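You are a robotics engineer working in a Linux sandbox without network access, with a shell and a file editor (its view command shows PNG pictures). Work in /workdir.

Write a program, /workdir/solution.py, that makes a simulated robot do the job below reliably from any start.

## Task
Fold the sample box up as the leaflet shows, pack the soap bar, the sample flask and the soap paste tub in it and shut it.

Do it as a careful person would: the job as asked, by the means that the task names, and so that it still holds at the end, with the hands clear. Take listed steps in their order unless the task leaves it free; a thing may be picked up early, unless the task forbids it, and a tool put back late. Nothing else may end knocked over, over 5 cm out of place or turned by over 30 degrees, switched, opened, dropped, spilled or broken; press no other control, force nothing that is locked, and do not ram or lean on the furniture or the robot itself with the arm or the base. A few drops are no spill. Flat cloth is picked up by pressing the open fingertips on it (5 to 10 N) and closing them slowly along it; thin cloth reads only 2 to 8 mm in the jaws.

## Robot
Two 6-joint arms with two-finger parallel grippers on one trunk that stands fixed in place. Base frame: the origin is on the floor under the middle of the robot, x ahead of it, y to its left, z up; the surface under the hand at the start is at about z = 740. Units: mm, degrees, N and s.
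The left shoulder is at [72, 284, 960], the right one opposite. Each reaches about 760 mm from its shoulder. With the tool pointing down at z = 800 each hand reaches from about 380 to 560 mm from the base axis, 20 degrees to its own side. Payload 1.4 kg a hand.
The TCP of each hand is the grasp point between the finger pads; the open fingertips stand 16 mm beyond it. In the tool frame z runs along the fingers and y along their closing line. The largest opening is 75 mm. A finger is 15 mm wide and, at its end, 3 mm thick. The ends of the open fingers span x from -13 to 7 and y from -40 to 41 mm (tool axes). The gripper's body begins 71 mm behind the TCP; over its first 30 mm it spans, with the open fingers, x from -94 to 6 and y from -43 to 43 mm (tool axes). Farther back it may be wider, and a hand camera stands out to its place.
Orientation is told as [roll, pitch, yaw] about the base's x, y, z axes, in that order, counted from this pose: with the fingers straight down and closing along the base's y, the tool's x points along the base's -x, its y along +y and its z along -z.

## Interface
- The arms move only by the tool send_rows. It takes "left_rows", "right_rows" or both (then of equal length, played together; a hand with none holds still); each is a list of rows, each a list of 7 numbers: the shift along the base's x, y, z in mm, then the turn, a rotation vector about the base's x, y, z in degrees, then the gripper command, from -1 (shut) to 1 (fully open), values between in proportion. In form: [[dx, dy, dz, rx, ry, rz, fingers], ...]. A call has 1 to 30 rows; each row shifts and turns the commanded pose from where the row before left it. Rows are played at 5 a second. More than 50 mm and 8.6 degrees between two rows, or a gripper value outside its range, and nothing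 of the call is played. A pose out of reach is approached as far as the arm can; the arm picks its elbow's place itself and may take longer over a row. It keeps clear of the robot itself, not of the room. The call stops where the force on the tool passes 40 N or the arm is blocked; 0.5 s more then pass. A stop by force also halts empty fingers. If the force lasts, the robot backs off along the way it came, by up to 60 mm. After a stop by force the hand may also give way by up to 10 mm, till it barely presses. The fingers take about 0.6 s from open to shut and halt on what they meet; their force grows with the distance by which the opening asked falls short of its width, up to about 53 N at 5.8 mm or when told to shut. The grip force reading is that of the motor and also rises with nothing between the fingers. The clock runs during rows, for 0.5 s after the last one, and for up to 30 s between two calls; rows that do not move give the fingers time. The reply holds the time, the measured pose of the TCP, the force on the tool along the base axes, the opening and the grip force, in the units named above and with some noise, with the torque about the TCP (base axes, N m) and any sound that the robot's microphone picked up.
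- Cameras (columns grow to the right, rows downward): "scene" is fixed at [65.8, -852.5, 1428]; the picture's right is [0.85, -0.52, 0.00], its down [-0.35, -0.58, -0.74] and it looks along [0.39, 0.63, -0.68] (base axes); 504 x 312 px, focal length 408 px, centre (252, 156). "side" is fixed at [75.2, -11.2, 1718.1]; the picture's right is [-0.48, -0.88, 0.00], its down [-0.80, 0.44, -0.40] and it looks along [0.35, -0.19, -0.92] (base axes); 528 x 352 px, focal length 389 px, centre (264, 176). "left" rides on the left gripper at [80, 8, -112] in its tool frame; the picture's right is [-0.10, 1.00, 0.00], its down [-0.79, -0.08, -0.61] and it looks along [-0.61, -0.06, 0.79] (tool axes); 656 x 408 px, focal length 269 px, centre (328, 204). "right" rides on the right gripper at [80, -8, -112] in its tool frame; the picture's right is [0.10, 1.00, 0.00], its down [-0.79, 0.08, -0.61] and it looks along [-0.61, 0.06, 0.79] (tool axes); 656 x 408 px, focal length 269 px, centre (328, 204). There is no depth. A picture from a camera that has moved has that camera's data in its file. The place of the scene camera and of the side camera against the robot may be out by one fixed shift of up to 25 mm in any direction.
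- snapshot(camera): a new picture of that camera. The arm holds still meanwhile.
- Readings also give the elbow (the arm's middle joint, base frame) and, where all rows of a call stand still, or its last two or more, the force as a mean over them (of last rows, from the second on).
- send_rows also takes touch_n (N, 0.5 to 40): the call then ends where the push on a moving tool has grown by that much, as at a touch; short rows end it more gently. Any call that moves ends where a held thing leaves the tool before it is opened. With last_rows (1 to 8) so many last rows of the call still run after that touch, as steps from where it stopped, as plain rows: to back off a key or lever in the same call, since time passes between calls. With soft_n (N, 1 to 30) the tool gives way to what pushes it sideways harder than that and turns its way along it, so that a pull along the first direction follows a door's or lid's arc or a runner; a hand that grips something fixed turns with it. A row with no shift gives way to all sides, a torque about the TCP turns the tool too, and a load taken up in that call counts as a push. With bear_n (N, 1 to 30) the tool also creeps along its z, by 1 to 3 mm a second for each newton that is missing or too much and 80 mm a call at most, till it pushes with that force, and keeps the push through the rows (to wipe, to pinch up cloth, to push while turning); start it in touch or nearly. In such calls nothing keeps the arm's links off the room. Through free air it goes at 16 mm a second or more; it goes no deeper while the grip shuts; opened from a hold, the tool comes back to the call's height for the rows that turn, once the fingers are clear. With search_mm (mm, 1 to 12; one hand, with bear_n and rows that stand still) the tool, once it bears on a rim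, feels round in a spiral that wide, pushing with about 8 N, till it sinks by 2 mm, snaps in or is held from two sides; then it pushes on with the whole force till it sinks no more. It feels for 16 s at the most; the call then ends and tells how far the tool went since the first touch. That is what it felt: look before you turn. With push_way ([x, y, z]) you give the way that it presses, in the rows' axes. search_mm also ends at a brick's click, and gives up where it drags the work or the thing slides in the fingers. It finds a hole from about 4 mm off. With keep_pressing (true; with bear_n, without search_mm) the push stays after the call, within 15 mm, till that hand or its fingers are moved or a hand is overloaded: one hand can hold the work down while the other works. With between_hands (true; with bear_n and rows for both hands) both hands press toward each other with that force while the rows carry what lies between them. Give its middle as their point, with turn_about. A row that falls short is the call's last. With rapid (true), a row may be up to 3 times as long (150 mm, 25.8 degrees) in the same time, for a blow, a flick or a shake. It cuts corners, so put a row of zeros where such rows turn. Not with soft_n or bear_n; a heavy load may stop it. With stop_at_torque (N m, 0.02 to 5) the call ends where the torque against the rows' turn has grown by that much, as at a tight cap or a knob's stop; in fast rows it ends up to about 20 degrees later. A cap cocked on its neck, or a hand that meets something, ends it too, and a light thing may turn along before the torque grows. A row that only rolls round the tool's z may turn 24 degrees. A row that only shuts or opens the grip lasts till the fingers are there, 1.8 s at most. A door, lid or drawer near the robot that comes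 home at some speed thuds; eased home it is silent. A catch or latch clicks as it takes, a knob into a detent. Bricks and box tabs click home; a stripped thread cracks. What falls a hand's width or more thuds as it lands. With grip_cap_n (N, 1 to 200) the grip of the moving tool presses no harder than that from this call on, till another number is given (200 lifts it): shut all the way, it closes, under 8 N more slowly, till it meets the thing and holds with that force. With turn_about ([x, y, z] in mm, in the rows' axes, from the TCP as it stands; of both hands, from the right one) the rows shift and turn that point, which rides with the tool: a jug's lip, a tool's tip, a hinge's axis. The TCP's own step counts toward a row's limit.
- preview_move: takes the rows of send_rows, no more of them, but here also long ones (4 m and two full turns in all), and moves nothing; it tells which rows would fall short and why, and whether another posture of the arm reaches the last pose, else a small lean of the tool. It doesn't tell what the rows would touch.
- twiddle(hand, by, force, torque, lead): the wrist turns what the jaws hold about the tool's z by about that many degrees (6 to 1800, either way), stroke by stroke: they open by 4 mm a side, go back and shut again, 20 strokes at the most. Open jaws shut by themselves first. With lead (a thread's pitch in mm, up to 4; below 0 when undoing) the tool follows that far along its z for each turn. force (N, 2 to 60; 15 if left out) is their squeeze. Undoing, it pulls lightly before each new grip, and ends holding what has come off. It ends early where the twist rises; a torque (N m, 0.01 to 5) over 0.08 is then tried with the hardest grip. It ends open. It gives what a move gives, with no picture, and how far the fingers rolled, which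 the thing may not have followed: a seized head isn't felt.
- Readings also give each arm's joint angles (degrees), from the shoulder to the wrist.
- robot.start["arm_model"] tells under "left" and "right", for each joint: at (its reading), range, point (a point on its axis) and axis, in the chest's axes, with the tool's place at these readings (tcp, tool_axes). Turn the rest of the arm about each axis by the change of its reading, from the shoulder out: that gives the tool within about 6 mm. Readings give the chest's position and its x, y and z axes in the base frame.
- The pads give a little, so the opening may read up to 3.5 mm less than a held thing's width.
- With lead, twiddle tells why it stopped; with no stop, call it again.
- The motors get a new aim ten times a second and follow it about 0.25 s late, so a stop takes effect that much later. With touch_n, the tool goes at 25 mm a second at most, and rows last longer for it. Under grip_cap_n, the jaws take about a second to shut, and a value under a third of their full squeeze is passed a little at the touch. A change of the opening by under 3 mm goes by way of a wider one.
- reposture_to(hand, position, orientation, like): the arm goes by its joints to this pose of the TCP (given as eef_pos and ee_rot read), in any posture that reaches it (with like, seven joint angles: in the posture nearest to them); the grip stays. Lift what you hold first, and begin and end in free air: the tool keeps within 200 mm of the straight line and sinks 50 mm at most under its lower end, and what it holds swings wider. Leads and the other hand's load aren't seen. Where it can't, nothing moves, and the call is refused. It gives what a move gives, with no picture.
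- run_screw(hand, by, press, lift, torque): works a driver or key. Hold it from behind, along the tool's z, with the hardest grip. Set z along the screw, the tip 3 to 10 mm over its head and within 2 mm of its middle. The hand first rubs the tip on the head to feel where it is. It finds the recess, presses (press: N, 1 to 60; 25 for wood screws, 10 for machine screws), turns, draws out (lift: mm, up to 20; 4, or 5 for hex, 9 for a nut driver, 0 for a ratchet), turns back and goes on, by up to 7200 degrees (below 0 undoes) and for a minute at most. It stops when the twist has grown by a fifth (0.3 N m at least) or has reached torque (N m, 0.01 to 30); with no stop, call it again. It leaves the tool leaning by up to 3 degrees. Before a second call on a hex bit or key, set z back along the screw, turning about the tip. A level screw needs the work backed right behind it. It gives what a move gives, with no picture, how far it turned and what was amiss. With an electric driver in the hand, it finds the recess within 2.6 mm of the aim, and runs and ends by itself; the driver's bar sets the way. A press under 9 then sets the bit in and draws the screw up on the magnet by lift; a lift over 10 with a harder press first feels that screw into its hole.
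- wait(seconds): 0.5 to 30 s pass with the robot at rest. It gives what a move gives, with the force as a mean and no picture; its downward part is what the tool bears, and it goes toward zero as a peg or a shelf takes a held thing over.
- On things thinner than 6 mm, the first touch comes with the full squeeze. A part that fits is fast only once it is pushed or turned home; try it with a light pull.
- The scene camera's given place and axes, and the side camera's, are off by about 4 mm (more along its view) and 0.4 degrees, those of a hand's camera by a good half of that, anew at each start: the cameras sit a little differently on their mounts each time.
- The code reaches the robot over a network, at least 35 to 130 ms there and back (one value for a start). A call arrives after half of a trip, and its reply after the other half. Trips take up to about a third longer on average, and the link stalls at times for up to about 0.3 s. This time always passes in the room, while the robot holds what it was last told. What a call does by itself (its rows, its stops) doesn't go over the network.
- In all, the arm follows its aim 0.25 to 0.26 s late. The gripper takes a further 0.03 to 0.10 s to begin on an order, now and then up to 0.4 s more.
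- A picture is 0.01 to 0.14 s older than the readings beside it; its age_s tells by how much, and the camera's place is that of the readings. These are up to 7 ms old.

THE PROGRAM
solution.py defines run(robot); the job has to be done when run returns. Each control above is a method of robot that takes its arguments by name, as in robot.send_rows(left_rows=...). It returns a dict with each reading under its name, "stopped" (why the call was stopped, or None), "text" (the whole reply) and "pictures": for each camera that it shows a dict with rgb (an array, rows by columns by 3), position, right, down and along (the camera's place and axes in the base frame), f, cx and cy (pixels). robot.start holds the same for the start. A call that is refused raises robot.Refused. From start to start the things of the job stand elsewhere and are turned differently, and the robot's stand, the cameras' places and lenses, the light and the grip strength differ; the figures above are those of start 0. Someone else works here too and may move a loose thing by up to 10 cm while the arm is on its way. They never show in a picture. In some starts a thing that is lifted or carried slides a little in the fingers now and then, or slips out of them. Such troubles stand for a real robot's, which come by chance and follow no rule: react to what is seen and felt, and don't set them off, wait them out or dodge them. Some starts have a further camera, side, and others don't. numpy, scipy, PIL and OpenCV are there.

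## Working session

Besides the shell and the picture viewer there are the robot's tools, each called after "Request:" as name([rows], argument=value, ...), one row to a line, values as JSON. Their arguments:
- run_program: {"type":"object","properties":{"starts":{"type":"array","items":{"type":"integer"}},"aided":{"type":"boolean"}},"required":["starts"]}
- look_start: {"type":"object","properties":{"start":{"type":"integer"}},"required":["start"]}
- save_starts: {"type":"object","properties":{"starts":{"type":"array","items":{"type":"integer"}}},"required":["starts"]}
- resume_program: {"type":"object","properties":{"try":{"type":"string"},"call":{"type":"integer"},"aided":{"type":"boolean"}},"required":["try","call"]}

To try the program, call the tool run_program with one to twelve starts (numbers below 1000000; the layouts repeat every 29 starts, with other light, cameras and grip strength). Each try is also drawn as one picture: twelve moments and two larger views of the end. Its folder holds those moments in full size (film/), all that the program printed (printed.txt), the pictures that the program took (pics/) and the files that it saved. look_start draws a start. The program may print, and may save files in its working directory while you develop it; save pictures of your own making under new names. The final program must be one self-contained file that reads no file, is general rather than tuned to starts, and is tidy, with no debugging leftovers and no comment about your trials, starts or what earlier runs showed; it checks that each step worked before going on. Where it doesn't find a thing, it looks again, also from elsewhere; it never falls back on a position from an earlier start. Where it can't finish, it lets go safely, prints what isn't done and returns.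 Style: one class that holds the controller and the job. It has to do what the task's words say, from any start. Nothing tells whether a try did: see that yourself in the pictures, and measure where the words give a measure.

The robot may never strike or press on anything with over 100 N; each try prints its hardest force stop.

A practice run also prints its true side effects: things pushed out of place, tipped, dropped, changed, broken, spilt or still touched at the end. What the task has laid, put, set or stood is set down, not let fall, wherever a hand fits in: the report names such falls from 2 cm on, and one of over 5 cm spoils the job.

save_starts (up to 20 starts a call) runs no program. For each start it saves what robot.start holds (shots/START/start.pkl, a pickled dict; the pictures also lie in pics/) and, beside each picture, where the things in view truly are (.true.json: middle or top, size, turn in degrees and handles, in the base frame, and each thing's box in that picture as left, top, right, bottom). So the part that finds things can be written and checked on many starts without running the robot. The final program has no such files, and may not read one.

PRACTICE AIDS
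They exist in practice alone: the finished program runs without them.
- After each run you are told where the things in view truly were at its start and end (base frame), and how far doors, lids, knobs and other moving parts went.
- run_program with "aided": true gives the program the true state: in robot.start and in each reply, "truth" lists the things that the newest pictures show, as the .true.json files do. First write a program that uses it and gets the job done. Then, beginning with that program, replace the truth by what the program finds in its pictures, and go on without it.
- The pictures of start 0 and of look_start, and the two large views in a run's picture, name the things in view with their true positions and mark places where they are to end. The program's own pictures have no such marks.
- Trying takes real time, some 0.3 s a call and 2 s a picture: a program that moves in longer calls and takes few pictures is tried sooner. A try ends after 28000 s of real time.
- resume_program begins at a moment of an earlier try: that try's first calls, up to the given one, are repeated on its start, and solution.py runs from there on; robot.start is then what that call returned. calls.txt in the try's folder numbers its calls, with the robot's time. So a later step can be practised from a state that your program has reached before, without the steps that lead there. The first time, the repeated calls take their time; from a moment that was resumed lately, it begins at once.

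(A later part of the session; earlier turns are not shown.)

```bash
cd /workdir && dev/l | grep -E "=|way|miss|stop|MARK|box"
```

```text
 way left cost 0.12 base [-91.5 25. 1.4] z [0. 0. -1.] x [0. 1. 0.]
39 100.5 L aim[-116 25 1] e[-3.2 1.1 -3.9] F[0 1 26] w52.7 g10 box(422 91 741 y33 t0)
41 108.6 L aim[-113 25 13] e[-1.1 1.3 -3.6] F[-3 3 24] w45.1 g16 Ls=32
42 110.4 L aim[-113 25 13] e[-10.4 2.3 6.] F[-2 1 3] w64.1 g0 Ls=9
43 111.8 L aim[-120 25 46] e[-4.4 -0.4 -0.5] F[2 -5 -1] w64.2 g0 box(424 92 741 y33 t0)
 way right cost 1.21 base [-91.5 0. 1.4] z [0.1 -0. -1.] x [0. 1. 0.]
 way left cost 1.10 base [0. 160. 2.8] z [-0.3 -0.2 -0.9] x [-1. 0. 0.3]
50 124.1 L aim[0 160 3] e[4.9 -2.4 -1.9] F[-2 0 19] w0.0 g43 box(424 92 742 y33 t0)
55 133.2 R aim[-103 0 14] e[-1.9 -1.9 -2.7] F[-6 0 -2] w61.4 g2 Ls=17
56 135.0 R aim[-90 0 29] e[-7.5 -4.3 -5.5] F[-12 -2 -1] w61.4 g3 Ls=25 Rbe=1 box(429 95 748 y35 t3) lid=3
57 136.8 R aim[-71 0 37] e[-21. -5.8 -9.5] F[-14 -2 -1] w61.6 g4 Ls=32 box(431 96 749 y35 t3)
58 138.7 R aim[-54 0 37] e[-17.6 -14.5 -8.2] F[-15 -4 2] w61.7 g4 Ls=44 box(443 102 742 y39 t0) lid=0
59 140.5 R aim[-41 0 32] e[-35.6 -15.9 -14.5] F[-15 -3 3] w61.7 g4 Ls=30 box(445 103 741 y39 t0)
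60 141.5 R aim[-35 0 26] e[-45.8 -16.6 -19.3] F[-16 -3 4] w61.7 g4 Ls=18
61 142.5 R aim[-30 0 18] e[-50.5 -16.4 -12.2] F[-15 -3 8] w61.7 g4 Ls=19 box(445 104 741 y39 t0)
62 143.5 R aim[-28 0 10] e[-53.1 -17.1 -4.3] F[-14 -3 12] w61.4 g4 Ls=20
65 157.7 R aim[-71 0 37] e[-4.9 -6. -6.3] F[6 1 -1] w61.1 g0 Ls=19 box(446 104 742 y39 t0)
 way left cost 1.09 base [91.5 0. 1.4] z [0. -0.2 -1.] x [-0. 1. -0.2]
76 177.6 L aim[116 0 2] e[-3.3 2.2 -6.2] F[1 0 24] w63.0 g0 box(446 104 741 y39 t0)
77 178.6 L aim[115 2 1] e[0. 0. 0.] F[2 -2 4] w51.8 g4 stopped in row 1 (left hand): the force on the tool passed its limit at 40 N (the readings are from after the stop)
78 180.0 L aim[115 2 1] e[1.9 -1.5 -1.1] F[3 -2 15] w43.2 g14 Rs=1 box(445 103 741 y39 t0)
79 183.2 L aim[106 0 16] e[-5. 3.2 -12.5] F[-1 -1 26] w34.8 g0 Rs=0 box(445 104 741 y39 t0)
81 186.6 L aim[119 0 50] e[5.9 -5. -0.9] F[-4 4 2] w63.7 g0 box(445 103 741 y39 t0)
 way left cost 1.08 base [91.5 0. 1.4] z [0. -0.2 -1.] x [-0. 1. -0.2]
89 196.0 L aim[116 0 2] e[0.4 0.1 -6.5] F[-3 1 23] w52.4 g10 Rs=1 box(447 104 741 y39 t0) fw=1
91 205.1 L aim[109 0 19] e[-4.7 1.3 -11.2] F[-2 2 27] w44.6 g16 Rs=48
92 206.9 L aim[109 0 19] e[6.4 -0.3 5.9] F[1 0 4] w63.3 g0 Rs=19
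 way left cost 1.78 base [91.5 0. 1.4] z [-0.1 -0.2 -1.] x [-0. 1. -0.2]
 way right cost 1.08 base [-45. -105. 2.8] z [0.2 0.3 -0.9] x [-0.5 0.8 0.2]
99 219.4 R aim[-45 -105 9] e[-1.5 0.3 -2.5] F[8 -1 -1] w0.2 g41 box(446 104 741 y39 t0) fw=0
101 222.8 R aim[-45 -105 3] e[-4.2 0.6 -3.3] F[-2 1 24] w0.2 g42 box(446 104 742 y39 t0) fw=-0
108 233.9 L aim[103 0 15] e[-2.3 1. -5.5] F[5 -1 -1] w61.2 g3 Rs=25
109 235.7 L aim[90 0 30] e[2. 0.5 -7.3] F[10 -4 -2] w61.4 g2 Rs=43 box(445 104 742 y40 t0)
110 237.5 L aim[71 0 38] e[3.7 1.7 -4.3] F[9 -4 0] w61.2 g2 Rs=67 box(444 104 742 y40 t0)
111 239.4 L aim[54 0 38] e[-1.6 2.3 -3.2] F[9 -4 2] w61.2 g2 Rs=96 box(444 104 741 y40 t0)
112 241.2 L aim[41 0 33] e[-6.5 2.2 -5.7] F[7 -5 2] w61.1 g1 Rbe=-0 Rs=134 box(444 103 741 y40 t0) lid=0
114 254.4 L aim[71 0 38] e[-2.9 -0.4 -1.2] F[-4 5 0] w61.2 g0 Rbe=-1 Rfe=-1 Rs=80 box(444 103 742 y40 t0)
115 255.9 L aim[69 0 74] e[-2.8 2. -7.8] F[0 1 -2] w61.2 g0 fw=0
MARK sides call 121
 way right cost 1.10 base [0. 0. 0.] z [0.1 0.2 -1.] x [-0. 1. 0.2]
 way left cost 0.96 base [0. 45. 2.8] z [-0.2 -0.3 -0.9] x [-0.5 0.8 -0.2]
123 271.2 L aim[0 45 9] e[-0.9 2.1 -5.2] F[1 1 3] w0.0 g43 box(444 103 741 y40 t0)
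127 276.9 L aim[0 45 3] e[1.9 0.3 -3.7] F[0 0 22] w0.0 g43 lid=-0
 miss 26.507637581505534
 miss 0.4208967297157358
 way left cost 3.64 base [0. 0. 0.] z [-0. -0.5 -0.9] x [-0.9 0.4 -0.3]
 way right cost 0.79 base [-45. -45. 2.8] z [0.3 0.2 -0.9] x [-0.5 0.9 0.]
147 324.8 L aim[59 -63 28] e[31.8 -25.1 8.4] F[6 -10 -2] w0.0 g43 Rfe=9 Rs=102 fw=-0 iw=1
 miss 2.604601988117764
149 333.0 L aim[61 -96 70] e[9.3 1.7 -10.5] F[-1 1 -2] w0.0 g43 Rfe=0 Rs=84 fw=0
150 look left Rs=81
151 336.6 L aim[-15 203 308] e[-2.5 1. -3.8] F[0 -2 2] w0.0 g43 Rs=80
152 338.2 R aim[-45 -45 3] e[-1.6 1.4 -0.4] F[-1 -1 6] w0.2 g42 box(444 104 741 y40 t0)
 way left cost 0.97 base [0. 0. 0.] z [-0.1 -0.2 -1.] x [-0.9 -0.5 0.2]
 way right cost 0.83 base [-45. -45. 2.8] z [0.2 0.3 -0.9] x [-1. 0. -0.2]
 miss 23.5738473836534
 miss 1.8399469883151198
 way left cost 1.01 base [0. 0. 0.] z [0.2 -0.1 -1.] x [-0.8 0.5 -0.3]
 way right cost 0.87 base [0. -45. 2.8] z [0.3 0.2 -0.9] x [-0.5 0.9 0.]
176 392.3 R aim[0 -45 9] e[0.1 -0.6 -3.2] F[6 0 -2] w0.2 g41 lid=0
180 400.3 L aim[117 104 28] e[-2.1 2.5 -7.2] F[0 0 1] w0.0 g42 Rbe=1
181 404.4 L aim[59 63 28] e[20.2 42.4 -6.4] F[3 11 5] w0.0 g43 Rbe=15 Rfe=-0 Rs=113 box(444 104 743 y40 t1) bw=-5 fw=1 lid=4
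 miss 104.38134741975838
182 405.8 L aim[69 51 28] e[17.5 38.7 -3.9] F[1 8 4] w0.0 g43 Rbe=14 Rs=111 box(444 103 743 y40 t1) bw=-4 lid=3
 miss 85.64629882494962
183 407.2 L aim[83 43 28] e[7.7 34.6 -4.] F[-2 8 5] w0.0 g43 Rbe=13 Rs=108 box(444 103 742 y40 t1) bw=-3
 miss 51.45855086415099
184 408.6 L aim[98 43 28] e[1.3 11.7 -5.6] F[-3 4 2] w0.0 g43 Rbe=2 Rs=98 box(444 103 741 y40 t0) bw=0
 miss -19.394577606208372
186 418.0 L aim[61 96 70] e[-0.1 1.4 -8.3] F[-1 -1 -2] w0.0 g43 Rbe=1 Rs=80 lid=0
189 422.6 R aim[1 -44 3] e[-2. 0.6 -2.5] F[-8 0 4] w0.2 g42 Rbe=2
MARK ears call 192
```

```bash
cd /workdir && ls && wc -l src/*.py dev/*.py && cat src/00_head.py
```

```text
dev
pics
runs
shots
solution.py
src
start0
tmp
   256 src/00_head.py
    68 src/03_vision.py
    66 src/05_strokes.py
     3 src/08_class.py
   146 src/10_motion.py
   187 src/20_calib.py
    95 src/30_plan.py
   134 src/40_fold.py
     9 dev/a1.py
    33 dev/a2.py
    25 dev/a3.py
    36 dev/a4.py
    23 dev/a5.py
    16 dev/a6.py
    23 dev/a7.py
    13 dev/a8.py
    13 dev/build.py
   105 dev/devtail.py
    25 dev/dry.py
    14 dev/e1.py
    27 dev/e10.py
    13 dev/e11.py
    24 dev/e2.py
    19 dev/e3.py
    20 dev/e4.py
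    17 dev/e5.py
    24 dev/e6.py
    42 dev/e7.py
    32 dev/e8.py
    29 dev/e9.py
    12 dev/f0.py
     8 dev/f1.py
    29 dev/f2.py
    16 dev/f3.py
    20 dev/fing.py
    38 dev/fing2.py
    70 dev/fit0.py
    27 dev/geo0.py
    40 dev/kin.py
    19 dev/kin0.py
    16 dev/lib.py
    62 dev/lib0.py
    17 dev/mont.py
    15 dev/s1.py
    21 dev/s2.py
    12 dev/s3.py
     7 dev/s4.py
    12 dev/v.py
    13 dev/z.py
  1991 total
"""Folds the sample box, packs the three soap samples in it and shuts it."""
from types import SimpleNamespace

import cv2
import numpy as np
from scipy.optimize import least_squares
from scipy.spatial import cKDTree
from scipy.spatial.transform import Rotation

HANDS = ("left", "right")
SIGN = {"left": 1, "right": -1}
OTHER = {"left": "right", "right": "left"}
EX, EY, EZ = np.eye(3)
DOWN = np.diag([-1.0, 1.0, -1.0, 1.0])
TABLE = 740.0
CARD = 2.8
TIP = 16.0
HOLD = 20.0
PRESS = 23.0
CREASE = 1.3
FREE = np.zeros(3)
STIFFNESS = np.array([80.0, 80, 80, 10, 10, 10])
JOINT_RANGE = np.array([[-148, 173], [-88, 118], [2, 175], [-88, 88], [2, 178], [-118, 118]], float)
LINKS = ((20, 0, 0), (0, 0, 264), (245, 0, 60), (74, 0, 0), (0, 0, 0), (166.3 + TIP, 0, -44))
BODY = [(np.eye(4), (-50, -450, 790), (170, 450, 870)), (np.eye(4), (0, -45, 0), (105, 45, 1800)),
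        (np.eye(4), (0, 240, 860), (120, 360, 1010)), (np.eye(4), (0, -360, 860), (120, -240, 1010))]
REST = np.array([12.0, -12, 95, 80, 90, 0])
FINGER_BALLS = np.array([(-6, 12, -66, 13), (-45, 12, -68, 12), (-84, 12, -78, 12), (-2, 6, -38, 8), (-24, 5, -38, 7)], float)
SHUT_TIPS = np.array([(x, side * y, z) for x, y, z in ((6, 2.6, 0), (-5, 2.6, 0), (6, 6, -18), (-20, 3, -18)) for side in (1, -1)])
HAND_BALLS = np.array([(x, y, -89, 14) for x in (-11, -47, -83) for y in (-32, 0, 32)]
                      + [(-44, 0, z, 30) for z in (-120, -150, -182)] + [(30, 0, -137, 12), (84, 0, -134, 22)], float)
ARM_BALLS = {1: np.array([(0, 0, z, 42) for z in (140, 200, 264)], float),
             2: np.array([(x, 0, 60, 36) for x in (60, 110, 155, 200, 245)], float),
             3: np.array([(74, 0, 72, 40), (35, 0, 25, 32)], float)}

CELL, MAP = 7, 170
# The free part of the mat, from the middle of the leaflet; x points to the wall behind it.
MAT = np.array([(100, -545), (100, -210), (-96, -210), (-96, 210), (100, 210), (100, 535), (-450, 535), (-450, -545)], float)
# Each panel: its parent, the middle of its crease, the way it lies from there, its half length and its width.
PANELS = {
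    "left side": ("floor", (-91.5, 0), 180, 78.2, 49), "right side": ("floor", (91.5, 0), 0, 78.2, 49),
    "left front ear": ("left side", (-115.8, -78.2), -90, 22.7, 58.8),
    "right front ear": ("right side", (115.8, -78.2), -90, 22.7, 58.8),
    "left back ear": ("left side", (-115.8, 78.2), 90, 22.7, 55.3),
    "right back ear": ("right side", (115.8, 78.2), 90, 22.7, 55.3),
    "front wall": ("floor", (0, -81.5), -90, 90.5, 49.1), "wall top": ("front wall", (0, -130.6), -90, 87, 6.8),
    "inner wall": ("wall top", (0, -137.4), -90, 87, 45.8), "back wall": ("floor", (0, 81.5), 90, 90.5, 49),
    "lid": ("back wall", (0, 130.5), 90, 87, 152.9), "lid flap": ("lid", (0, 283.4), 90, 80, 40.1),
    "left lid wing": ("lid", (-87, 207), 180, 69, 39), "right lid wing": ("lid", (87, 207), 0, 69, 39)}
# Half of the flat blank's outline, from the middle of its floor; the lid lies toward +y.
OUTLINE = np.array([
    (0, -183.2), (32.5, -183.2), (34.5, -186.2), (66.5, -186.2), (68.5, -183.2), (87, -183.2), (87, -138),
    (np.nan, np.nan), (93, -137), (129, -137), (138.5, -115), (138.5, -78.2), (140.5, -78.2), (140.5, 78.2),
    (138.5, 78.2), (138.5, 109), (128.7, 133.5), (93, 133.5), (np.nan, np.nan), (93.9, 137.9), (101.5, 142.7),
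    (109, 150.7), (115, 159.3), (120.5, 169.5), (126, 183), (126, 261.4), (87, 276), (np.nan, np.nan),
    (80.4, 283.4), (71, 323.5), (0, 323.5)])
# Silhouette of one open finger as its hand's camera sees it, from the TCP in tool axes.
FINGER = np.array([
    (6, 61.4, -59.2), (6, 61.5, -51.7), (6, 52.1, -28.9), (6, 44.7, -11.2), (6, 40.1, 15), (6, 37.5, 15.6),
    (-5.2, 37.5, 16), (-19.1, 37.5, 0.2), (-35.7, 37.5, -25.2)])


def unit(v):
    v = np.asarray(v, float)
    return v / np.maximum(np.linalg.norm(v, axis=-1, keepdims=True), 1e-9)


def turn(axis, degrees):
    """Pose, or poses, turned about a unit axis through the origin."""
    x, y, z = axis
    cross = np.array([[0, -z, y, 0], [z, 0, -x, 0], [-y, x, 0, 0], [0, 0, 0, 0]])
    angle = np.radians(np.asarray(degrees, float))[..., None, None]
    return np.eye(4) + np.sin(angle) * cross + (1 - np.cos(angle)) * (cross @ cross)


def frame(rotation=np.eye(3), origin=(0, 0, 0)):
    pose = np.eye(4)
    pose[:3, :3], pose[:3, 3] = rotation[:3, :3], origin
    return pose


def shift(x, y, z):
    pose = np.tile(np.eye(4), np.broadcast(x, y, z).shape + (1, 1))
    pose[..., 0, 3], pose[..., 1, 3], pose[..., 2, 3] = x, y, z
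    return pose


def grid(*ranges):
    """All combinations of the ranges' values, as one flat array for each range."""
    return [part.ravel().astype(float) for part in np.meshgrid(*ranges, indexing="ij")]


def inverse(pose):
    return np.linalg.inv(pose)


def carry(pose, points):
    """A point or a row of points, taken along by a pose or by each of many poses."""
    points = np.asarray(points, float)
    origin = pose[..., :3, 3] if points.ndim == 1 else pose[..., None, :3, 3]
    return points @ np.swapaxes(pose[..., :3, :3], -1, -2) + origin


def gap(start, end):
    """Shift and rotation vector (degrees) that lead from one pose to another."""
    spin = Rotation.from_matrix(end[:3, :3] @ start[:3, :3].T).as_rotvec(degrees=True)
    return np.r_[end[:3, 3] - start[:3, 3], spin]


def nudge(pose, step):
    """The pose after a shift and a turn about its own origin."""
    angle = np.linalg.norm(step[3:])
    return frame(turn(unit(step[3:]), angle) @ pose, pose[:3, 3] + step[:3])


def on_table(x, y, yaw):
    return shift(x, y, TABLE) @ turn(EZ, yaw)


def joint_axes(hand):
    return -SIGN[hand] * EZ, EY, EY, EY, SIGN[hand] * EZ, -SIGN[hand] * EX


def links(hand, q):
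    """Poses of an arm's six links, each from its joint, and last that of the fingertips."""
    pose, poses = shift(60, 300 * SIGN[hand], 960), []
    for axis, angle, link in zip(joint_axes(hand), np.moveaxis(q - (0, 0, 90, 0, 90, 0), -1, 0), LINKS):
        poses.append(pose @ turn(axis, angle))
        pose = poses[-1] @ shift(*link)
    return poses + [pose @ turn(EY, 90)]


def forward(hand, q):
    return links(hand, q)[-1]


def joints_for(hand, pose):
    """Joint angles for fingertip poses; out of reach, the elbow comes out under its range."""
    side = SIGN[hand]
    x, y, z = np.moveaxis(carry(pose, (-44, 0, -166.3 - TIP)) - (60, 300 * side, 960), -1, 0)
    yaw = np.arctan2(y, x)
    local = turn(EZ, -np.degrees(yaw)) @ pose
    pitch = (np.arctan2(-local[..., 2, 2], local[..., 0, 2]) + np.pi / 2) % (2 * np.pi) - np.pi / 2
    swing = np.arcsin(np.clip(local[..., 1, 2], -1, 1))
    out, up = np.hypot(x, y) - 20 - 74 * np.cos(pitch), z + 74 * np.sin(pitch)
    upper, fore = 264.0, np.hypot(245, 60)
    cosine = (out ** 2 + up ** 2 - upper ** 2 - fore ** 2) / (2 * upper * fore)
    bend = np.arccos(np.clip(cosine, -1, 1)) - np.arccosh(np.maximum(cosine, 1))
    shoulder = np.arctan2(out, up) - np.arctan2(fore * np.sin(bend), upper + fore * np.cos(bend))
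    elbow = bend + np.arctan2(60, 245)
    rest = turn(EZ, -np.degrees(swing)) @ turn(EY, -np.degrees(pitch)) @ local
    return np.degrees(np.stack([-side * yaw, shoulder, elbow, pitch - shoulder - elbow + np.pi / 2,
                                np.pi / 2 + side * swing, -side * np.arctan2(rest[..., 2, 1], rest[..., 1, 1])], -1))


def leeway(q):
    """Degrees left to the nearest joint limit or to the stretched elbow."""
    return np.minimum(np.minimum(q - JOINT_RANGE[:, 0], JOINT_RANGE[:, 1] - q).min(-1), (q[..., 2] - 24) / 2)


def joint_torque(hand, poses, point, force):
    """Torque in N m on each joint from a force at a point."""
    return np.stack([(np.cross(pose[..., :3, :3] @ axis, point - pose[..., :3, 3]) * force).sum(-1)
                     for pose, axis in zip(poses, joint_axes(hand))], -1) / 1000


def weight_torque(hand, q):
    """Rough torque of the arm's own weight on each joint."""
    poses = links(hand, q)
    points = np.array(poses)[:, :3, 3]
    centres = (points[1] + points[2]) / 2, (points[2] + points[3]) / 2, points[4], points[4] + 70 * poses[6][:3, 2]
    return sum(joint_torque(hand, poses, centre, -weight * EZ) * (np.arange(6) <= link)
               for link, centre, weight in zip((1, 2, 3, 4), centres, (13.7, 9.8, 7.8, 6.9)))


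def hand_balls(tip, width):
    """Balls (centre, radius) that cover a gripper and its camera, but for the ends of the fingers."""
    fingers = [carry(tip @ shift(0, side * width / 2, 0), FINGER_BALLS[:, :3] * (1, side, 1)) for side in (1, -1)]
    return (np.concatenate(fingers + [carry(tip, HAND_BALLS[:, :3])], -2),
            np.r_[FINGER_BALLS[:, 3], FINGER_BALLS[:, 3], HAND_BALLS[:, 3]])


def arm_balls(hand, q, width):
    poses = links(hand, q)
    parts = [hand_balls(poses[6], width)] + [(carry(poses[link], balls[:, :3]), balls[:, 3]) for link, balls in ARM_BALLS.items()]
    return np.concatenate([centres for centres, _ in parts], -2), np.concatenate([radii for _, radii in parts])


def block_distance(points, block):
    """Distance of points from a block, given as its pose with its lowest and highest corner."""
    pose, low, high = block
    local = (points - pose[:3, 3]) @ pose[:3, :3]
    beyond = np.maximum(low - local, local - high)
    return np.linalg.norm(np.maximum(beyond, 0), axis=-1) + np.minimum(beyond.max(-1), 0)


def clearance(balls, blocks):
    """Least distance between a set of balls, or each of many sets, and some blocks."""
    centres, radii = balls
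    return np.min([(block_distance(centres, block) - radii).min(-1) for block in blocks], 0, initial=999)


def ball_distance(balls, others):
    """Least distance between each set of balls and one other set."""
    (centres, radii), (points, sizes) = balls, others
    squares = (centres ** 2).sum(-1)[..., None] - 2 * centres @ points.T + (points ** 2).sum(-1)
    return (np.sqrt(np.abs(squares)) - radii[:, None] - sizes).min((-1, -2))


def flat_crease(name):
    """A crease's frame on the flat blank: x along it, y toward its panel, z up."""
    _, middle, way, _, _ = PANELS[name]
    return shift(*middle, CARD / 2) @ turn(EZ, way - 90)


def folded(angles):
    """For each panel, the pose that takes it from the flat blank to where the folds put it."""
    poses = {"floor": np.eye(4)}
    for name, (parent, *_) in PANELS.items():
        poses[name] = poses[parent] @ flat_crease(name) @ turn(EX, angles[name]) @ inverse(flat_crease(name))
    return poses


def project(view, camera, points):
    """Pixels of points as a camera at the given pose sees them."""
    local = (points - camera[:3, 3]) @ camera[:3, :3]
    return local[..., :2] / np.maximum(local[..., 2:], 1) * view["f"] + (view["cx"] - 0.5, view["cy"] - 0.5)


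def unproject(view, camera, pixels, height):
    """Points at a height that the pixels show."""
    flat = (np.asarray(pixels, float) - (view["cx"] - 0.5, view["cy"] - 0.5)) / view["f"]
    rays = flat @ camera[:3, :2].T + camera[:3, 2]
    return camera[:3, 3] + rays * (height - camera[2, 3]) / np.minimum(rays[..., 2:], -1e-3)


def sample(image, pixels, outside=np.nan):
    grid = np.asarray(pixels, np.float32).reshape(-1, pixels.shape[-2], 2)
    values = cv2.remap(image, grid, None, cv2.INTER_LINEAR, borderValue=(outside,) * 3)
    return values.reshape(pixels.shape[:-1] + image.shape[2:])


def outline_points(spacing):
    """Points along the flat blank's upper edge, with their outward normals."""
    points, normals = [], []
    for a, b in zip(OUTLINE, OUTLINE[1:]):
        length = np.linalg.norm(b - a)
        if length > 6:
            way, count = (b - a) / length, max(1, int(length / spacing))
            for along in (np.arange(count) + 0.5) / count * (length - 2) + 1:
                points.append((*(a + along * way), CARD))
                normals.append((way[1], -way[0], 0))
    mirror = np.array([-1, 1, 1])
    return np.r_[points, points * mirror], np.r_[normals, normals * mirror]
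```

```bash
cd /workdir && cat src/05_strokes.py src/08_class.py src/10_motion.py
```

```text
def make_stroke(bases, base_costs, grips, keys, touches=()):
    """What a hand has to do: for one base and one grip, its fingertips pass base @ key @ grip for all keys.

    A key is a pose, an opening and a push in the base's axes; grips come with their costs.
    """
    poses, widths, pushes = (np.array(part, float) for part in zip(*keys))
    return SimpleNamespace(bases=np.array(bases), base_costs=np.array(base_costs), grips=grips[0], grip_costs=grips[1],
                           keys=poses, widths=widths, pushes=pushes, touches=touches)


def jaw_grips(pitches=range(-40, 41, 10)):
    """Hands that point down and close along y, pitched about that line."""
    pitch, flip = grid(pitches, (0, 180))
    return shift(0, 0, 5.5 * np.abs(np.sin(np.radians(pitch)))) @ turn(EY, pitch) @ turn(EZ, flip) @ DOWN, (pitch / 30) ** 2


def stick_grips(leans, yaws=range(0, 360, 45)):
    """Shut hands that point down or lean in any direction."""
    lean, way, yaw = grid(leans, range(0, 360, 30), yaws)
    keep = (lean > 0) | (way == 0)
    return (turn(EZ, way) @ turn(EY, lean) @ turn(EZ, yaw - way) @ DOWN)[keep], (lean[keep] / 40) ** 2


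def hold_stroke(spots):
    """Pressing the shut fingertips on one of some spots (x, y, z, cost) of the box."""
    x, y, z, cost = np.array(spots, float).T
    return make_stroke(shift(x, y, z), cost, stick_grips((0, 20, 40), range(0, 360, 60)), [(np.eye(4), 0, -HOLD * EZ)])


def lift_pose(tilt, width, height=0):
    """Jaws across a panel, tilted about the fingertip that stands in its crease."""
    return shift(0, 0, height) @ turn(EX, tilt) @ shift(0, width / 2, 0)


def sweep_pose(name, angle, radius):
    """Where a pad's end is that pushes a panel to an angle: on its edge at first, then on its face."""
    sine, cosine = np.sin(np.radians(angle)), np.cos(np.radians(angle))
    reach = PANELS[name][4] if angle < 90 else radius
    return shift(0, reach * cosine + CARD / 2 * sine, max(1.5, reach * sine - CARD / 2 * cosine - (reach - radius)))


def sweep_push(name, angle, radius):
    """The push that holds a freshly folded panel at an angle."""
    force = CREASE * 2 * PANELS[name][3] * np.clip((angle - 12) / 40, 0, 1)
    if angle < 90:
        return -force / PANELS[name][4] / np.sin(np.radians(max(angle, 20))) * EY
    return force / radius * turn(EX, angle)[:3, 2]


def view_stroke(target, distances, width=75):
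    """Holding the hand's camera on a point of the box."""
    grips, costs = stick_grips((0, 20, 40), range(0, 360, 30))
    distances = np.array(distances, float)
    grips = grips[:, None] @ shift(0.42 * distances - 80, 0, 128 - 0.91 * distances)
    grips, costs = grips.reshape(-1, 4, 4), np.repeat(costs, len(distances))
    high = grips[:, 2, 3] + target[2] - width / 2 * np.abs(grips[:, 2, 1]) > 45
    return make_stroke([shift(*target)], [0], (grips[high], costs[high]), [(np.eye(4), width, FREE)])


def furniture(table, margin):
    """The leaflet, two walls and the things on the next table, as blocks."""
    blocks = [(table @ shift(-96, 0, 0) @ turn(EY, 36), (0, -215, 0), (200, 215, 330)), (table, (100, -999, -700), (999, 999, 999)),
              (table, (-999, 535, -700), (999, 999, 999)), (table, (-380, -999, -700), (999, -565, 170))]
    return [(pose, np.subtract(low, margin), np.add(high, margin)) for pose, low, high in blocks]


class BoxPacker:
    """The controller of both arms and the job that they do."""

    def __init__(self, robot):
        self.robot = robot
        self.reading = robot.start
        self.box = None
        self.sightings = []
        self.angles = dict.fromkeys(PANELS, 0.0)
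        self.room = []
        self.items = {}
        self.whites = {}
        self.arms = {}
        for hand in HANDS:
            side = SIGN[hand]
            right = unit((-0.0975 * side, 0.9952, 0))
            down = unit(np.cross((-0.6091, -0.0597 * side, 0.7908), right))
            q = self.read_joints(hand)
            self.arms[hand] = SimpleNamespace(
                sent=self.read_pose(hand), aim=q, width=self.reading[hand + "_width"], way=np.zeros(6),
                trim=np.zeros(6), push=np.zeros(4), friction=np.array([0.35, 1.3, 0.85, 0.8, 0.8, 0.8]), last=q, play=np.zeros(6),
                error=np.zeros(22), stand=np.eye(4),
                mount=frame(np.c_[right, down, np.cross(right, down)], (79.6, 7.8 * side, -112.1 - TIP)))

    # ---- the arms

    def read_pose(self, hand):
        rotation = Rotation.from_euler("xyz", self.reading[hand + "_ee_rot"], degrees=True).as_matrix()
        return frame(rotation, self.reading[hand + "_eef_pos"]) @ DOWN

    def read_joints(self, hand):
        return joints_for(hand, self.read_pose(hand) @ shift(0, 0, TIP))

    @staticmethod
    def error_terms(hand, q, play):
        """How an arm's zero errors, give under weight and play enter its true joint angles."""
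        load = weight_torque(hand, q) - (0, 9, 5, 0, 0, 0)
        return np.c_[np.eye(6), np.diag(load)[:, 1:5], -np.diag(play)]

    def true_joints(self, hand):
        arm, q = self.arms[hand], self.read_joints(hand)
        return q + self.error_terms(hand, q, arm.play) @ arm.error[:16]

    def tip(self, hand):
        """Where the fingertips truly are."""
        return self.pose_at(hand, self.true_joints(hand))

    def aim(self, hand):
        """Where the fingertips were last sent."""
        return self.pose_at(hand, self.arms[hand].aim)

    def pose_at(self, hand, q):
        return self.arms[hand].stand @ forward(hand, q)

    def joints(self, hand, pose):
        return joints_for(hand, inverse(self.arms[hand].stand) @ pose)

    def row(self, hand, q, width, push):
        """The row that brings the true joints to q, leading each joint by its friction."""
        arm = self.arms[hand]
        arm.way = np.clip(arm.way + (q - arm.aim) / 0.2, -1, 1)
        arm.aim, arm.width, arm.push = q, width, push
        poses = links(hand, q)
        torque = joint_torque(hand, poses, carry(poses[6], push[3] * EY), push[:3])
        lead = np.degrees(torque / STIFFNESS) + arm.friction * arm.way + arm.trim
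        motor = q - self.error_terms(hand, q - arm.error[:6], arm.way) @ arm.error[:16] + lead
        motor = np.clip(motor, JOINT_RANGE[:, 0] + (1, 1, 18, 1, 1, 1), JOINT_RANGE[:, 1] - 1)
        pose = forward(hand, motor) @ shift(0, 0, -TIP)
        step = gap(arm.sent, pose)
        step /= max(1, np.linalg.norm(step[:3]) / 49.5, np.linalg.norm(step[3:]) / 8.5)
        arm.sent = nudge(arm.sent, step)
        return [*map(float, step), float(np.clip(width / 37.5 - 1, -1, 1))]

    def play(self, tracks, **options):
        """Plays lists of (joints, opening), one entry a row, for one hand or both together."""
        count = max(map(len, tracks.values()))
        for first in range(0, count, 30):
            rows = {hand + "_rows": [self.row(hand, *track[min(i, len(track) - 1)])
                                     for i in range(first, min(first + 30, count))]
                    for hand, track in tracks.items()}
            self.note(self.robot.send_rows(**rows, **options))
            for hand in tracks:
                if self.reading["stopped"] or hand + " hand out of reach" in self.reading["text"]:
                    self.catch_up(hand)
            if self.reading["stopped"]:
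                return False
        return True

    def catch_up(self, hand):
        """Takes the place where an arm was halted as its command."""
        arm = self.arms[hand]
        arm.sent, arm.aim, arm.way = self.read_pose(hand), self.true_joints(hand), np.zeros(6)

    def note(self, reading):
        self.reading = reading
        for hand, arm in self.arms.items():
            q = self.read_joints(hand)
            moved = np.abs(q - arm.last) > 0.15
            arm.play = np.clip(arm.play + moved * (q - arm.last) / 0.2, -1, 1)
            arm.last = np.where(moved, q, arm.last)

    def track(self, hand, poses, width=None, speed=60, push=(0, 0, 0), at=0):
        """Rows along straight lines through fingertip poses, at a speed in mm a second.

        The push (N, at a place along the closing line) builds up evenly on the way.
        """
        arm = self.arms[hand]
        width, push = arm.width if width is None else width, np.r_[push, at]
        poses = [self.aim(hand), *poses]
        steps = [gap(a, b) for a, b in zip(poses, poses[1:])]
        times = np.cumsum([0] + [max(np.linalg.norm(s[:3]) * 5 / speed, np.linalg.norm(s[3:]) / min(6, speed / 8), 1e-3)
                                 for s in steps])
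        count = np.ceil(max(times[-1], np.linalg.norm((push - arm.push)[:3]) / 4))
        rows = []
        for part in np.arange(1, count + 1) / count:
            i = min(np.searchsorted(times, part * times[-1]) - 1, len(steps) - 1)
            pose = nudge(poses[i], steps[i] * (part * times[-1] - times[i]) / (times[i + 1] - times[i]))
            rows.append((self.joints(hand, pose), width, arm.push + part * (push - arm.push)))
        return rows

    def move(self, hand, *poses, width=None, speed=60, push=(0, 0, 0), at=0, **options):
        return self.play({hand: self.track(hand, poses or [self.aim(hand)], width, speed, push, at)}, **options)

    def swing(self, hand, stops, width):
        """Takes an arm through sets of joint angles by turning all joints evenly."""
        arm, rows = self.arms[hand], []
        for start, end in zip([arm.aim, *stops], stops):
            fine = forward(hand, np.linspace(start, end, 6))
            steps = np.array([gap(a, b) for a, b in zip(fine, fine[1:])])
            count = 5 * max(np.linalg.norm(steps[:, :3], axis=1).max() / 32, np.linalg.norm(steps[:, 3:], axis=1).max() / 7.5)
            rows += [*np.linspace(start, end, int(count) + 2)[1:], end]
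        arm.trim = np.zeros(6)
        self.play({hand: [(q, width, np.zeros(4)) for q in rows]})

    def grip(self, hand, width, **options):
        self.play({hand: [(self.arms[hand].aim, width, self.arms[hand].push)]}, **options)

    def settle(self, hand, within=1.0, tries=3):
        """Trims the command, in free air, till the fingertips rest on their aim."""
        arm = self.arms[hand]
        for _ in range(tries):
            if np.linalg.norm(gap(self.tip(hand), self.aim(hand))[:3]) < within:
                break
            miss = arm.aim - self.true_joints(hand)
            back = miss * arm.way < -0.1
            arm.trim = np.clip(arm.trim + np.where(back, 0.3, 0.8) * miss, -3, 3)
            arm.way = np.where(np.abs(miss) > 0.1, np.sign(miss), arm.way)
            self.play({hand: [(arm.aim, arm.width, arm.push)] * 2})
```

```bash
cd /workdir && cat src/30_plan.py src/40_fold.py
```

```text
    # ---- planning

    def crease(self, name):
        """A crease's frame in the box, as the panels now stand."""
        return folded(self.angles)[PANELS[name][0]] @ flat_crease(name)

    def loose_blocks(self, box, but=()):
        """The raised panels and the samples, as blocks."""
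        poses, blocks = folded(self.angles), []
        for name, (_, _, _, half, width) in PANELS.items():
            pose = poses[name] @ flat_crease(name)
            if name not in but and max(pose[2, 3], carry(pose, width * EY)[2]) > 12:
                blocks.append((box @ pose, (-half, 0, -CARD / 2), (half, width, CARD / 2)))
        return blocks + [(item.pose, -item.size / 2, item.size / 2) for name, item in self.items.items() if name not in but]

    def room_left(self, balls, blocks):
        """Room between an arm and the robot's body, the furniture and some more blocks."""
        return np.minimum(clearance(balls, BODY + self.room + blocks), (balls[0][..., 2] - balls[1]).min(-1) - TABLE)

    def ways_for(self, hand, stroke, box):
        """The ways in which a hand can do a stroke, the best first."""
        poses = box @ stroke.bases[:, None, None] @ stroke.keys @ stroke.grips[:, None]
        q = self.joints(hand, poses)
        free = leeway(q).min(-1)
        base, grip = np.nonzero(free > 5)
        if not len(base):
            return []
        q, free = q[base, grip], free[base, grip]
        balls = arm_balls(hand, q, stroke.widths)
        room = self.room_left(balls, self.loose_blocks(box, stroke.touches)).min(-1)
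        pushing = np.any(stroke.pushes, 1)
        if pushing.any():
            chain = links(hand, q[:, pushing])
            forces = carry(box @ stroke.bases[base] * (1, 1, 1, 0), stroke.pushes[pushing])
            sent = q[:, pushing] + np.degrees(joint_torque(hand, chain, chain[6][..., :3, 3], forces) / STIFFNESS)
            room = np.minimum(room, clearance(arm_balls(hand, sent, stroke.widths[pushing]), BODY).min(-1) + 4)
            free = np.minimum(free, leeway(sent).min(-1) + 3)
            inside = (inverse(self.table) @ chain[6])[..., 0, 3] - MAT[:, 0].min() - stroke.widths[pushing] / 2
            room = np.minimum(room, inside.min(-1) - 6)
        cost = (stroke.base_costs[base] + stroke.grip_costs[grip]
                + 3 * np.clip(1 - free / 15, 0, 1) ** 2 + 3 * np.clip(1 - room / 20, 0, 1) ** 2)
        return [SimpleNamespace(hand=hand, base=stroke.bases[base[i]], grip=stroke.grips[grip[i]], cost=cost[i], q=q[i],
                                balls=(balls[0][i].reshape(-1, 3), np.tile(balls[1], len(stroke.keys))))
                for i in np.argsort(cost) if room[i] > 4 and free[i] > 5]

    def plan(self, stroke, box, spots=None):
        """The best way to do a stroke; with spots, also the way for the other hand to hold the box down on one."""
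        best = None
        for hand in HANDS:
            ways = self.ways_for(hand, stroke, box)[:25]
            if ways and spots is not None:
                holds = self.ways_for(OTHER[hand], hold_stroke(spots), box)
                holds = holds[:40] + holds[40::len(holds) // 80 + 1]
                ways = [self.with_hold(way, holds) for way in ways[:5] + ways[5::4]] if holds else []
            best = min(filter(None, ways + [best]), key=lambda way: way.cost, default=None)
        return best

    @staticmethod
    def with_hold(way, holds):
        apart = ball_distance((np.array([hold.balls[0] for hold in holds]), holds[0].balls[1]), way.balls)
        cost = [hold.cost for hold in holds] + 3 * np.clip(1 - apart / 60, 0, 1) ** 2 + 99 * (apart < 20)
        way.hold, way.cost = holds[cost.argmin()], way.cost + cost.min()
        return way if cost.min() < 99 else None

    def travel(self, hand, goal, width=None):
        """Takes an arm to joint angles on a way round all that is known to be there."""
        arm, other = self.arms[hand], self.arms[OTHER[hand]]
        width = arm.width if width is None else width
        blocks = self.loose_blocks(self.box) if self.box is not None else []
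        others = arm_balls(OTHER[hand], other.aim, other.width)

        def room(q):
            centres, radii = arm_balls(hand, q, max(width, arm.width))
            tips = carry(forward(hand, q), np.outer((1, -1), max(width, arm.width) / 2 * EY))
            balls = np.concatenate([centres, tips], -2), np.r_[radii, 8, 8]
            return np.minimum(self.room_left(balls, blocks), ball_distance(balls, others) - 10)

        def length(starts, ends):
            q = np.linspace(*np.broadcast_arrays(starts, ends), 16)
            spare = np.min([room(end) - 3 + np.abs(q - end).max(-1) / 3 for end in (arm.aim, goal)], 0)
            lack = np.maximum(np.minimum(spare, 22) - room(q), 0).max(0)
            return np.linalg.norm((q[-1] - q[0]) * (1, 1, 1, 0.6, 0.6, 0.4), axis=-1) + 100 * lack

        stops = [goal]
        if length(arm.aim, goal) > np.linalg.norm(goal - arm.aim) + 1:
            part, up, back = grid((0, 0.3, 0.7, 1), (40, 100, 170, 240), (0, 0.5))
            between = arm.aim + np.outer(part, goal - arm.aim)
            nodes = joints_for(hand, shift(0, 0, up) @ forward(hand, between + np.outer(back, (0, 1, 1, 1, 1, 0)) * (REST - between)))
            nodes = np.clip(nodes, JOINT_RANGE[:, 0] + (5, 5, 35, 5, 5, 5), JOINT_RANGE[:, 1] - 5)
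            first, last = length(arm.aim, nodes), length(nodes, goal)
            a, b = np.array(grid(np.argsort(first)[:12], np.argsort(last)[:12]), int)
            best = np.argmin(first[a] + length(nodes[a], nodes[b]) + last[b])
            stops = [nodes[a[best]], nodes[b[best]], goal]
        self.swing(hand, stops, width)

    # ---- folding

    def place_of(self, way, key):
        return self.box @ way.base @ key @ way.grip

    def go(self, way, *keys, push=FREE, at=0, **options):
        """Moves along keys of a stroke; the push acts so far along the last key's y."""
        return self.move(way.hand, *(self.place_of(way, key) for key in keys), at=at * np.sign(way.grip[1, 1]),
                         push=(self.box @ way.base)[:3, :3] @ push, **options)

    def follow(self, way, keys, **options):
        """Plays keys of a stroke, one a row."""
        rows = [(self.joints(way.hand, self.place_of(way, key)), width, np.r_[(self.box @ way.base)[:3, :3] @ push, 0])
                for key, width, push in keys]
        return self.play({way.hand: rows}, **options)

    def reached(self, way):
        """The key of a stroke at which the hand truly is."""
        return inverse(self.box @ way.base) @ self.tip(way.hand) @ inverse(way.grip)

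    def come_to(self, way, key, width):
        self.travel(way.hand, self.joints(way.hand, self.place_of(way, key)), width)

    def press(self, way, key, force, at=0):
        """Sets the fingertips down gently at a key and presses there."""
        self.go(way, shift(0, 0, 6) @ key, speed=30)
        self.settle(way.hand, 3.5, 2)
        self.go(way, key, push=-3 * EZ, speed=5)
        self.go(way, key, push=-force * EZ, at=at)

    def hold_down(self, hold):
        self.come_to(hold, shift(0, 0, 25), 0)
        self.press(hold, np.eye(4), HOLD)

    def let_up(self, hold):
        self.go(hold)
        self.go(hold, shift(0, 0, 25), speed=40)
        self.travel(hold.hand, REST)

    def along(self, name):
        """Bases along the part of a crease where its panel has the full width, with their costs."""
        places = np.linspace(-1, 1, 5) * (24 if "wing" in name else 50)
        return shift(0, 15 * ("wing" in name), 0) @ self.crease(name) @ shift(places, 0, 0), (places / 100) ** 2

    def flat_spots(self, name):
        """Places where a finger can hold the blank down while a panel is folded, the nearest the cheapest."""
        x, y = grid((-45, 0, 45), (-105, -45, 0, 45, 105, 160, 205, 250))
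        spots = np.c_[x, y, np.full(len(x), CARD)]
        spots = spots[(y > -80) | (self.angles["front wall"] < 5) & ("front" not in name)]
        away = np.linalg.norm(spots - self.crease(name)[:3, 3], axis=1)
        return np.c_[spots, (away / 200) ** 2]

    def lift_stroke(self, name, tilt):
        length = PANELS[name][4]
        keys = [(lift_pose(-3, length, 25), length + 14, FREE), (lift_pose(-3, length), length + 14, -PRESS * EZ),
                (lift_pose(tilt, length - 4), length + 14, -PRESS * EZ)]
        return make_stroke(*self.along(name), jaw_grips(range(-30, 31, 10)), keys, (name,))

    def lift(self, name, way, tilt):
        """Grips a flat panel between its edge and its crease and tilts it up; tells whether it came along."""
        length = PANELS[name][4]
        self.come_to(way, lift_pose(-3, length, 25), length + 14)
        self.press(way, lift_pose(-3, length, 1), PRESS, at=-12)
        self.grip(way.hand, length + 2, grip_cap_n=200)
        self.grip(way.hand, length - 13, grip_cap_n=19)
        width = self.reading[way.hand + "_width"]
        if width > length - 10:
            self.go(way, *(lift_pose(part, width, -1) for part in np.linspace(0, tilt, 4)), push=-PRESS * EZ, at=-width / 2, speed=30)
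            width = self.reading[way.hand + "_width"]
        self.go(way, width=length + 15, grip_cap_n=200)
        self.go(way, lift_pose(tilt / 3, length + 8, 40))
        return width > length - 10

    def sweep_stroke(self, name, angle):
        length = PANELS[name][4]
        grips, costs = jaw_grips()
        leans = np.array([-5, -15, -25])
        grips = (turn(EX, leans)[:, None] @ shift(0, -length / 2 - 6, 0) @ grips).reshape(-1, 4, 4)
        keys = [(shift(0, length + 6, height), length + 12, FREE) for height in (35, 2)]
        keys += [(sweep_pose(name, part, length - 15), length + 12, sweep_push(name, part, length - 15)) for part in (90, angle)]
        return make_stroke(*self.along(name), (grips, ((leans[:, None] / 40) ** 2 + costs).ravel()), keys, (name,))

    def sweep(self, name, way, angle, seconds):
        length = PANELS[name][4]
        radius = length - 15

        def arc(angles, share=1):
            return [(sweep_pose(name, a, radius), length + 12, part * sweep_push(name, a, radius)) for a, part in np.broadcast(angles, share)]

        self.come_to(way, shift(0, length + 6, 35), length + 12)
        self.go(way, shift(0, length + 6, 2), speed=40)
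        self.settle(way.hand, 2)
        self.go(way, sweep_pose(name, 12, radius), speed=20)
        for chunk in np.array_split(np.arange(12, angle - 9, 4), 5):
            self.follow(way, arc(chunk))
        aim = chunk[-1]
        for _ in range(4):
            _, y, z = self.reached(way)[:3, 3]
            miss = angle - (np.degrees(np.arctan2(z, y)) % 360 + 1)
            if miss < 2.5:
                break
            aim += min(miss, 15)
            self.follow(way, arc([aim - min(miss, 15) / 2, aim]))
        self.note(self.robot.wait(seconds=seconds))
        self.follow(way, arc(np.linspace(aim, 80, 10), np.linspace(1, 0, 10)))
        self.go(way, shift(0, 8, length + 20))

    @staticmethod
    def ear_pose(name, angle, height=28):
        """A place on the circle on which an ear's outer part swings in."""
        across, along = np.sign(PANELS[name][1])
        return shift(across * (92 - 36 * np.sin(np.radians(angle))), along * (78.2 + 36 * np.cos(np.radians(angle))), height)

    def ear_stroke(self, name):
        keys = [(self.ear_pose(name, angle), 0, FREE) for angle in (-45, 30, 90, 150)] + [(self.ear_pose(name, -45, 70), 0, FREE)]
        return make_stroke([np.eye(4)], [0], stick_grips((0, 15, 30), range(0, 360, 30)), keys, (name,))

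    def fold_ear(self, name, way, angle, seconds):
        across, along = np.sign(PANELS[name][1])
        self.come_to(way, self.ear_pose(name, -45, 70), 0)
        self.go(way, self.ear_pose(name, -45), speed=40)
        aim = angle - 35
        self.go(way, *(self.ear_pose(name, part) for part in np.linspace(-30, aim, 12)), speed=30)
        for _ in range(5):
            x, y, _ = carry(inverse(self.box) @ self.tip(way.hand), SHUT_TIPS).T
            miss = angle - np.degrees(np.arctan2(92 - across * x, along * y - 78.2)).max()
            self.p("   miss", miss)
            if miss < 3:
                break
            aim += min(miss, 25)
            self.go(way, self.ear_pose(name, aim), speed=20)
        self.note(self.robot.wait(seconds=seconds))
        self.go(way, *(self.ear_pose(name, part) for part in np.linspace(aim, 60, 6)), self.ear_pose(name, 60, 70), speed=40)
```

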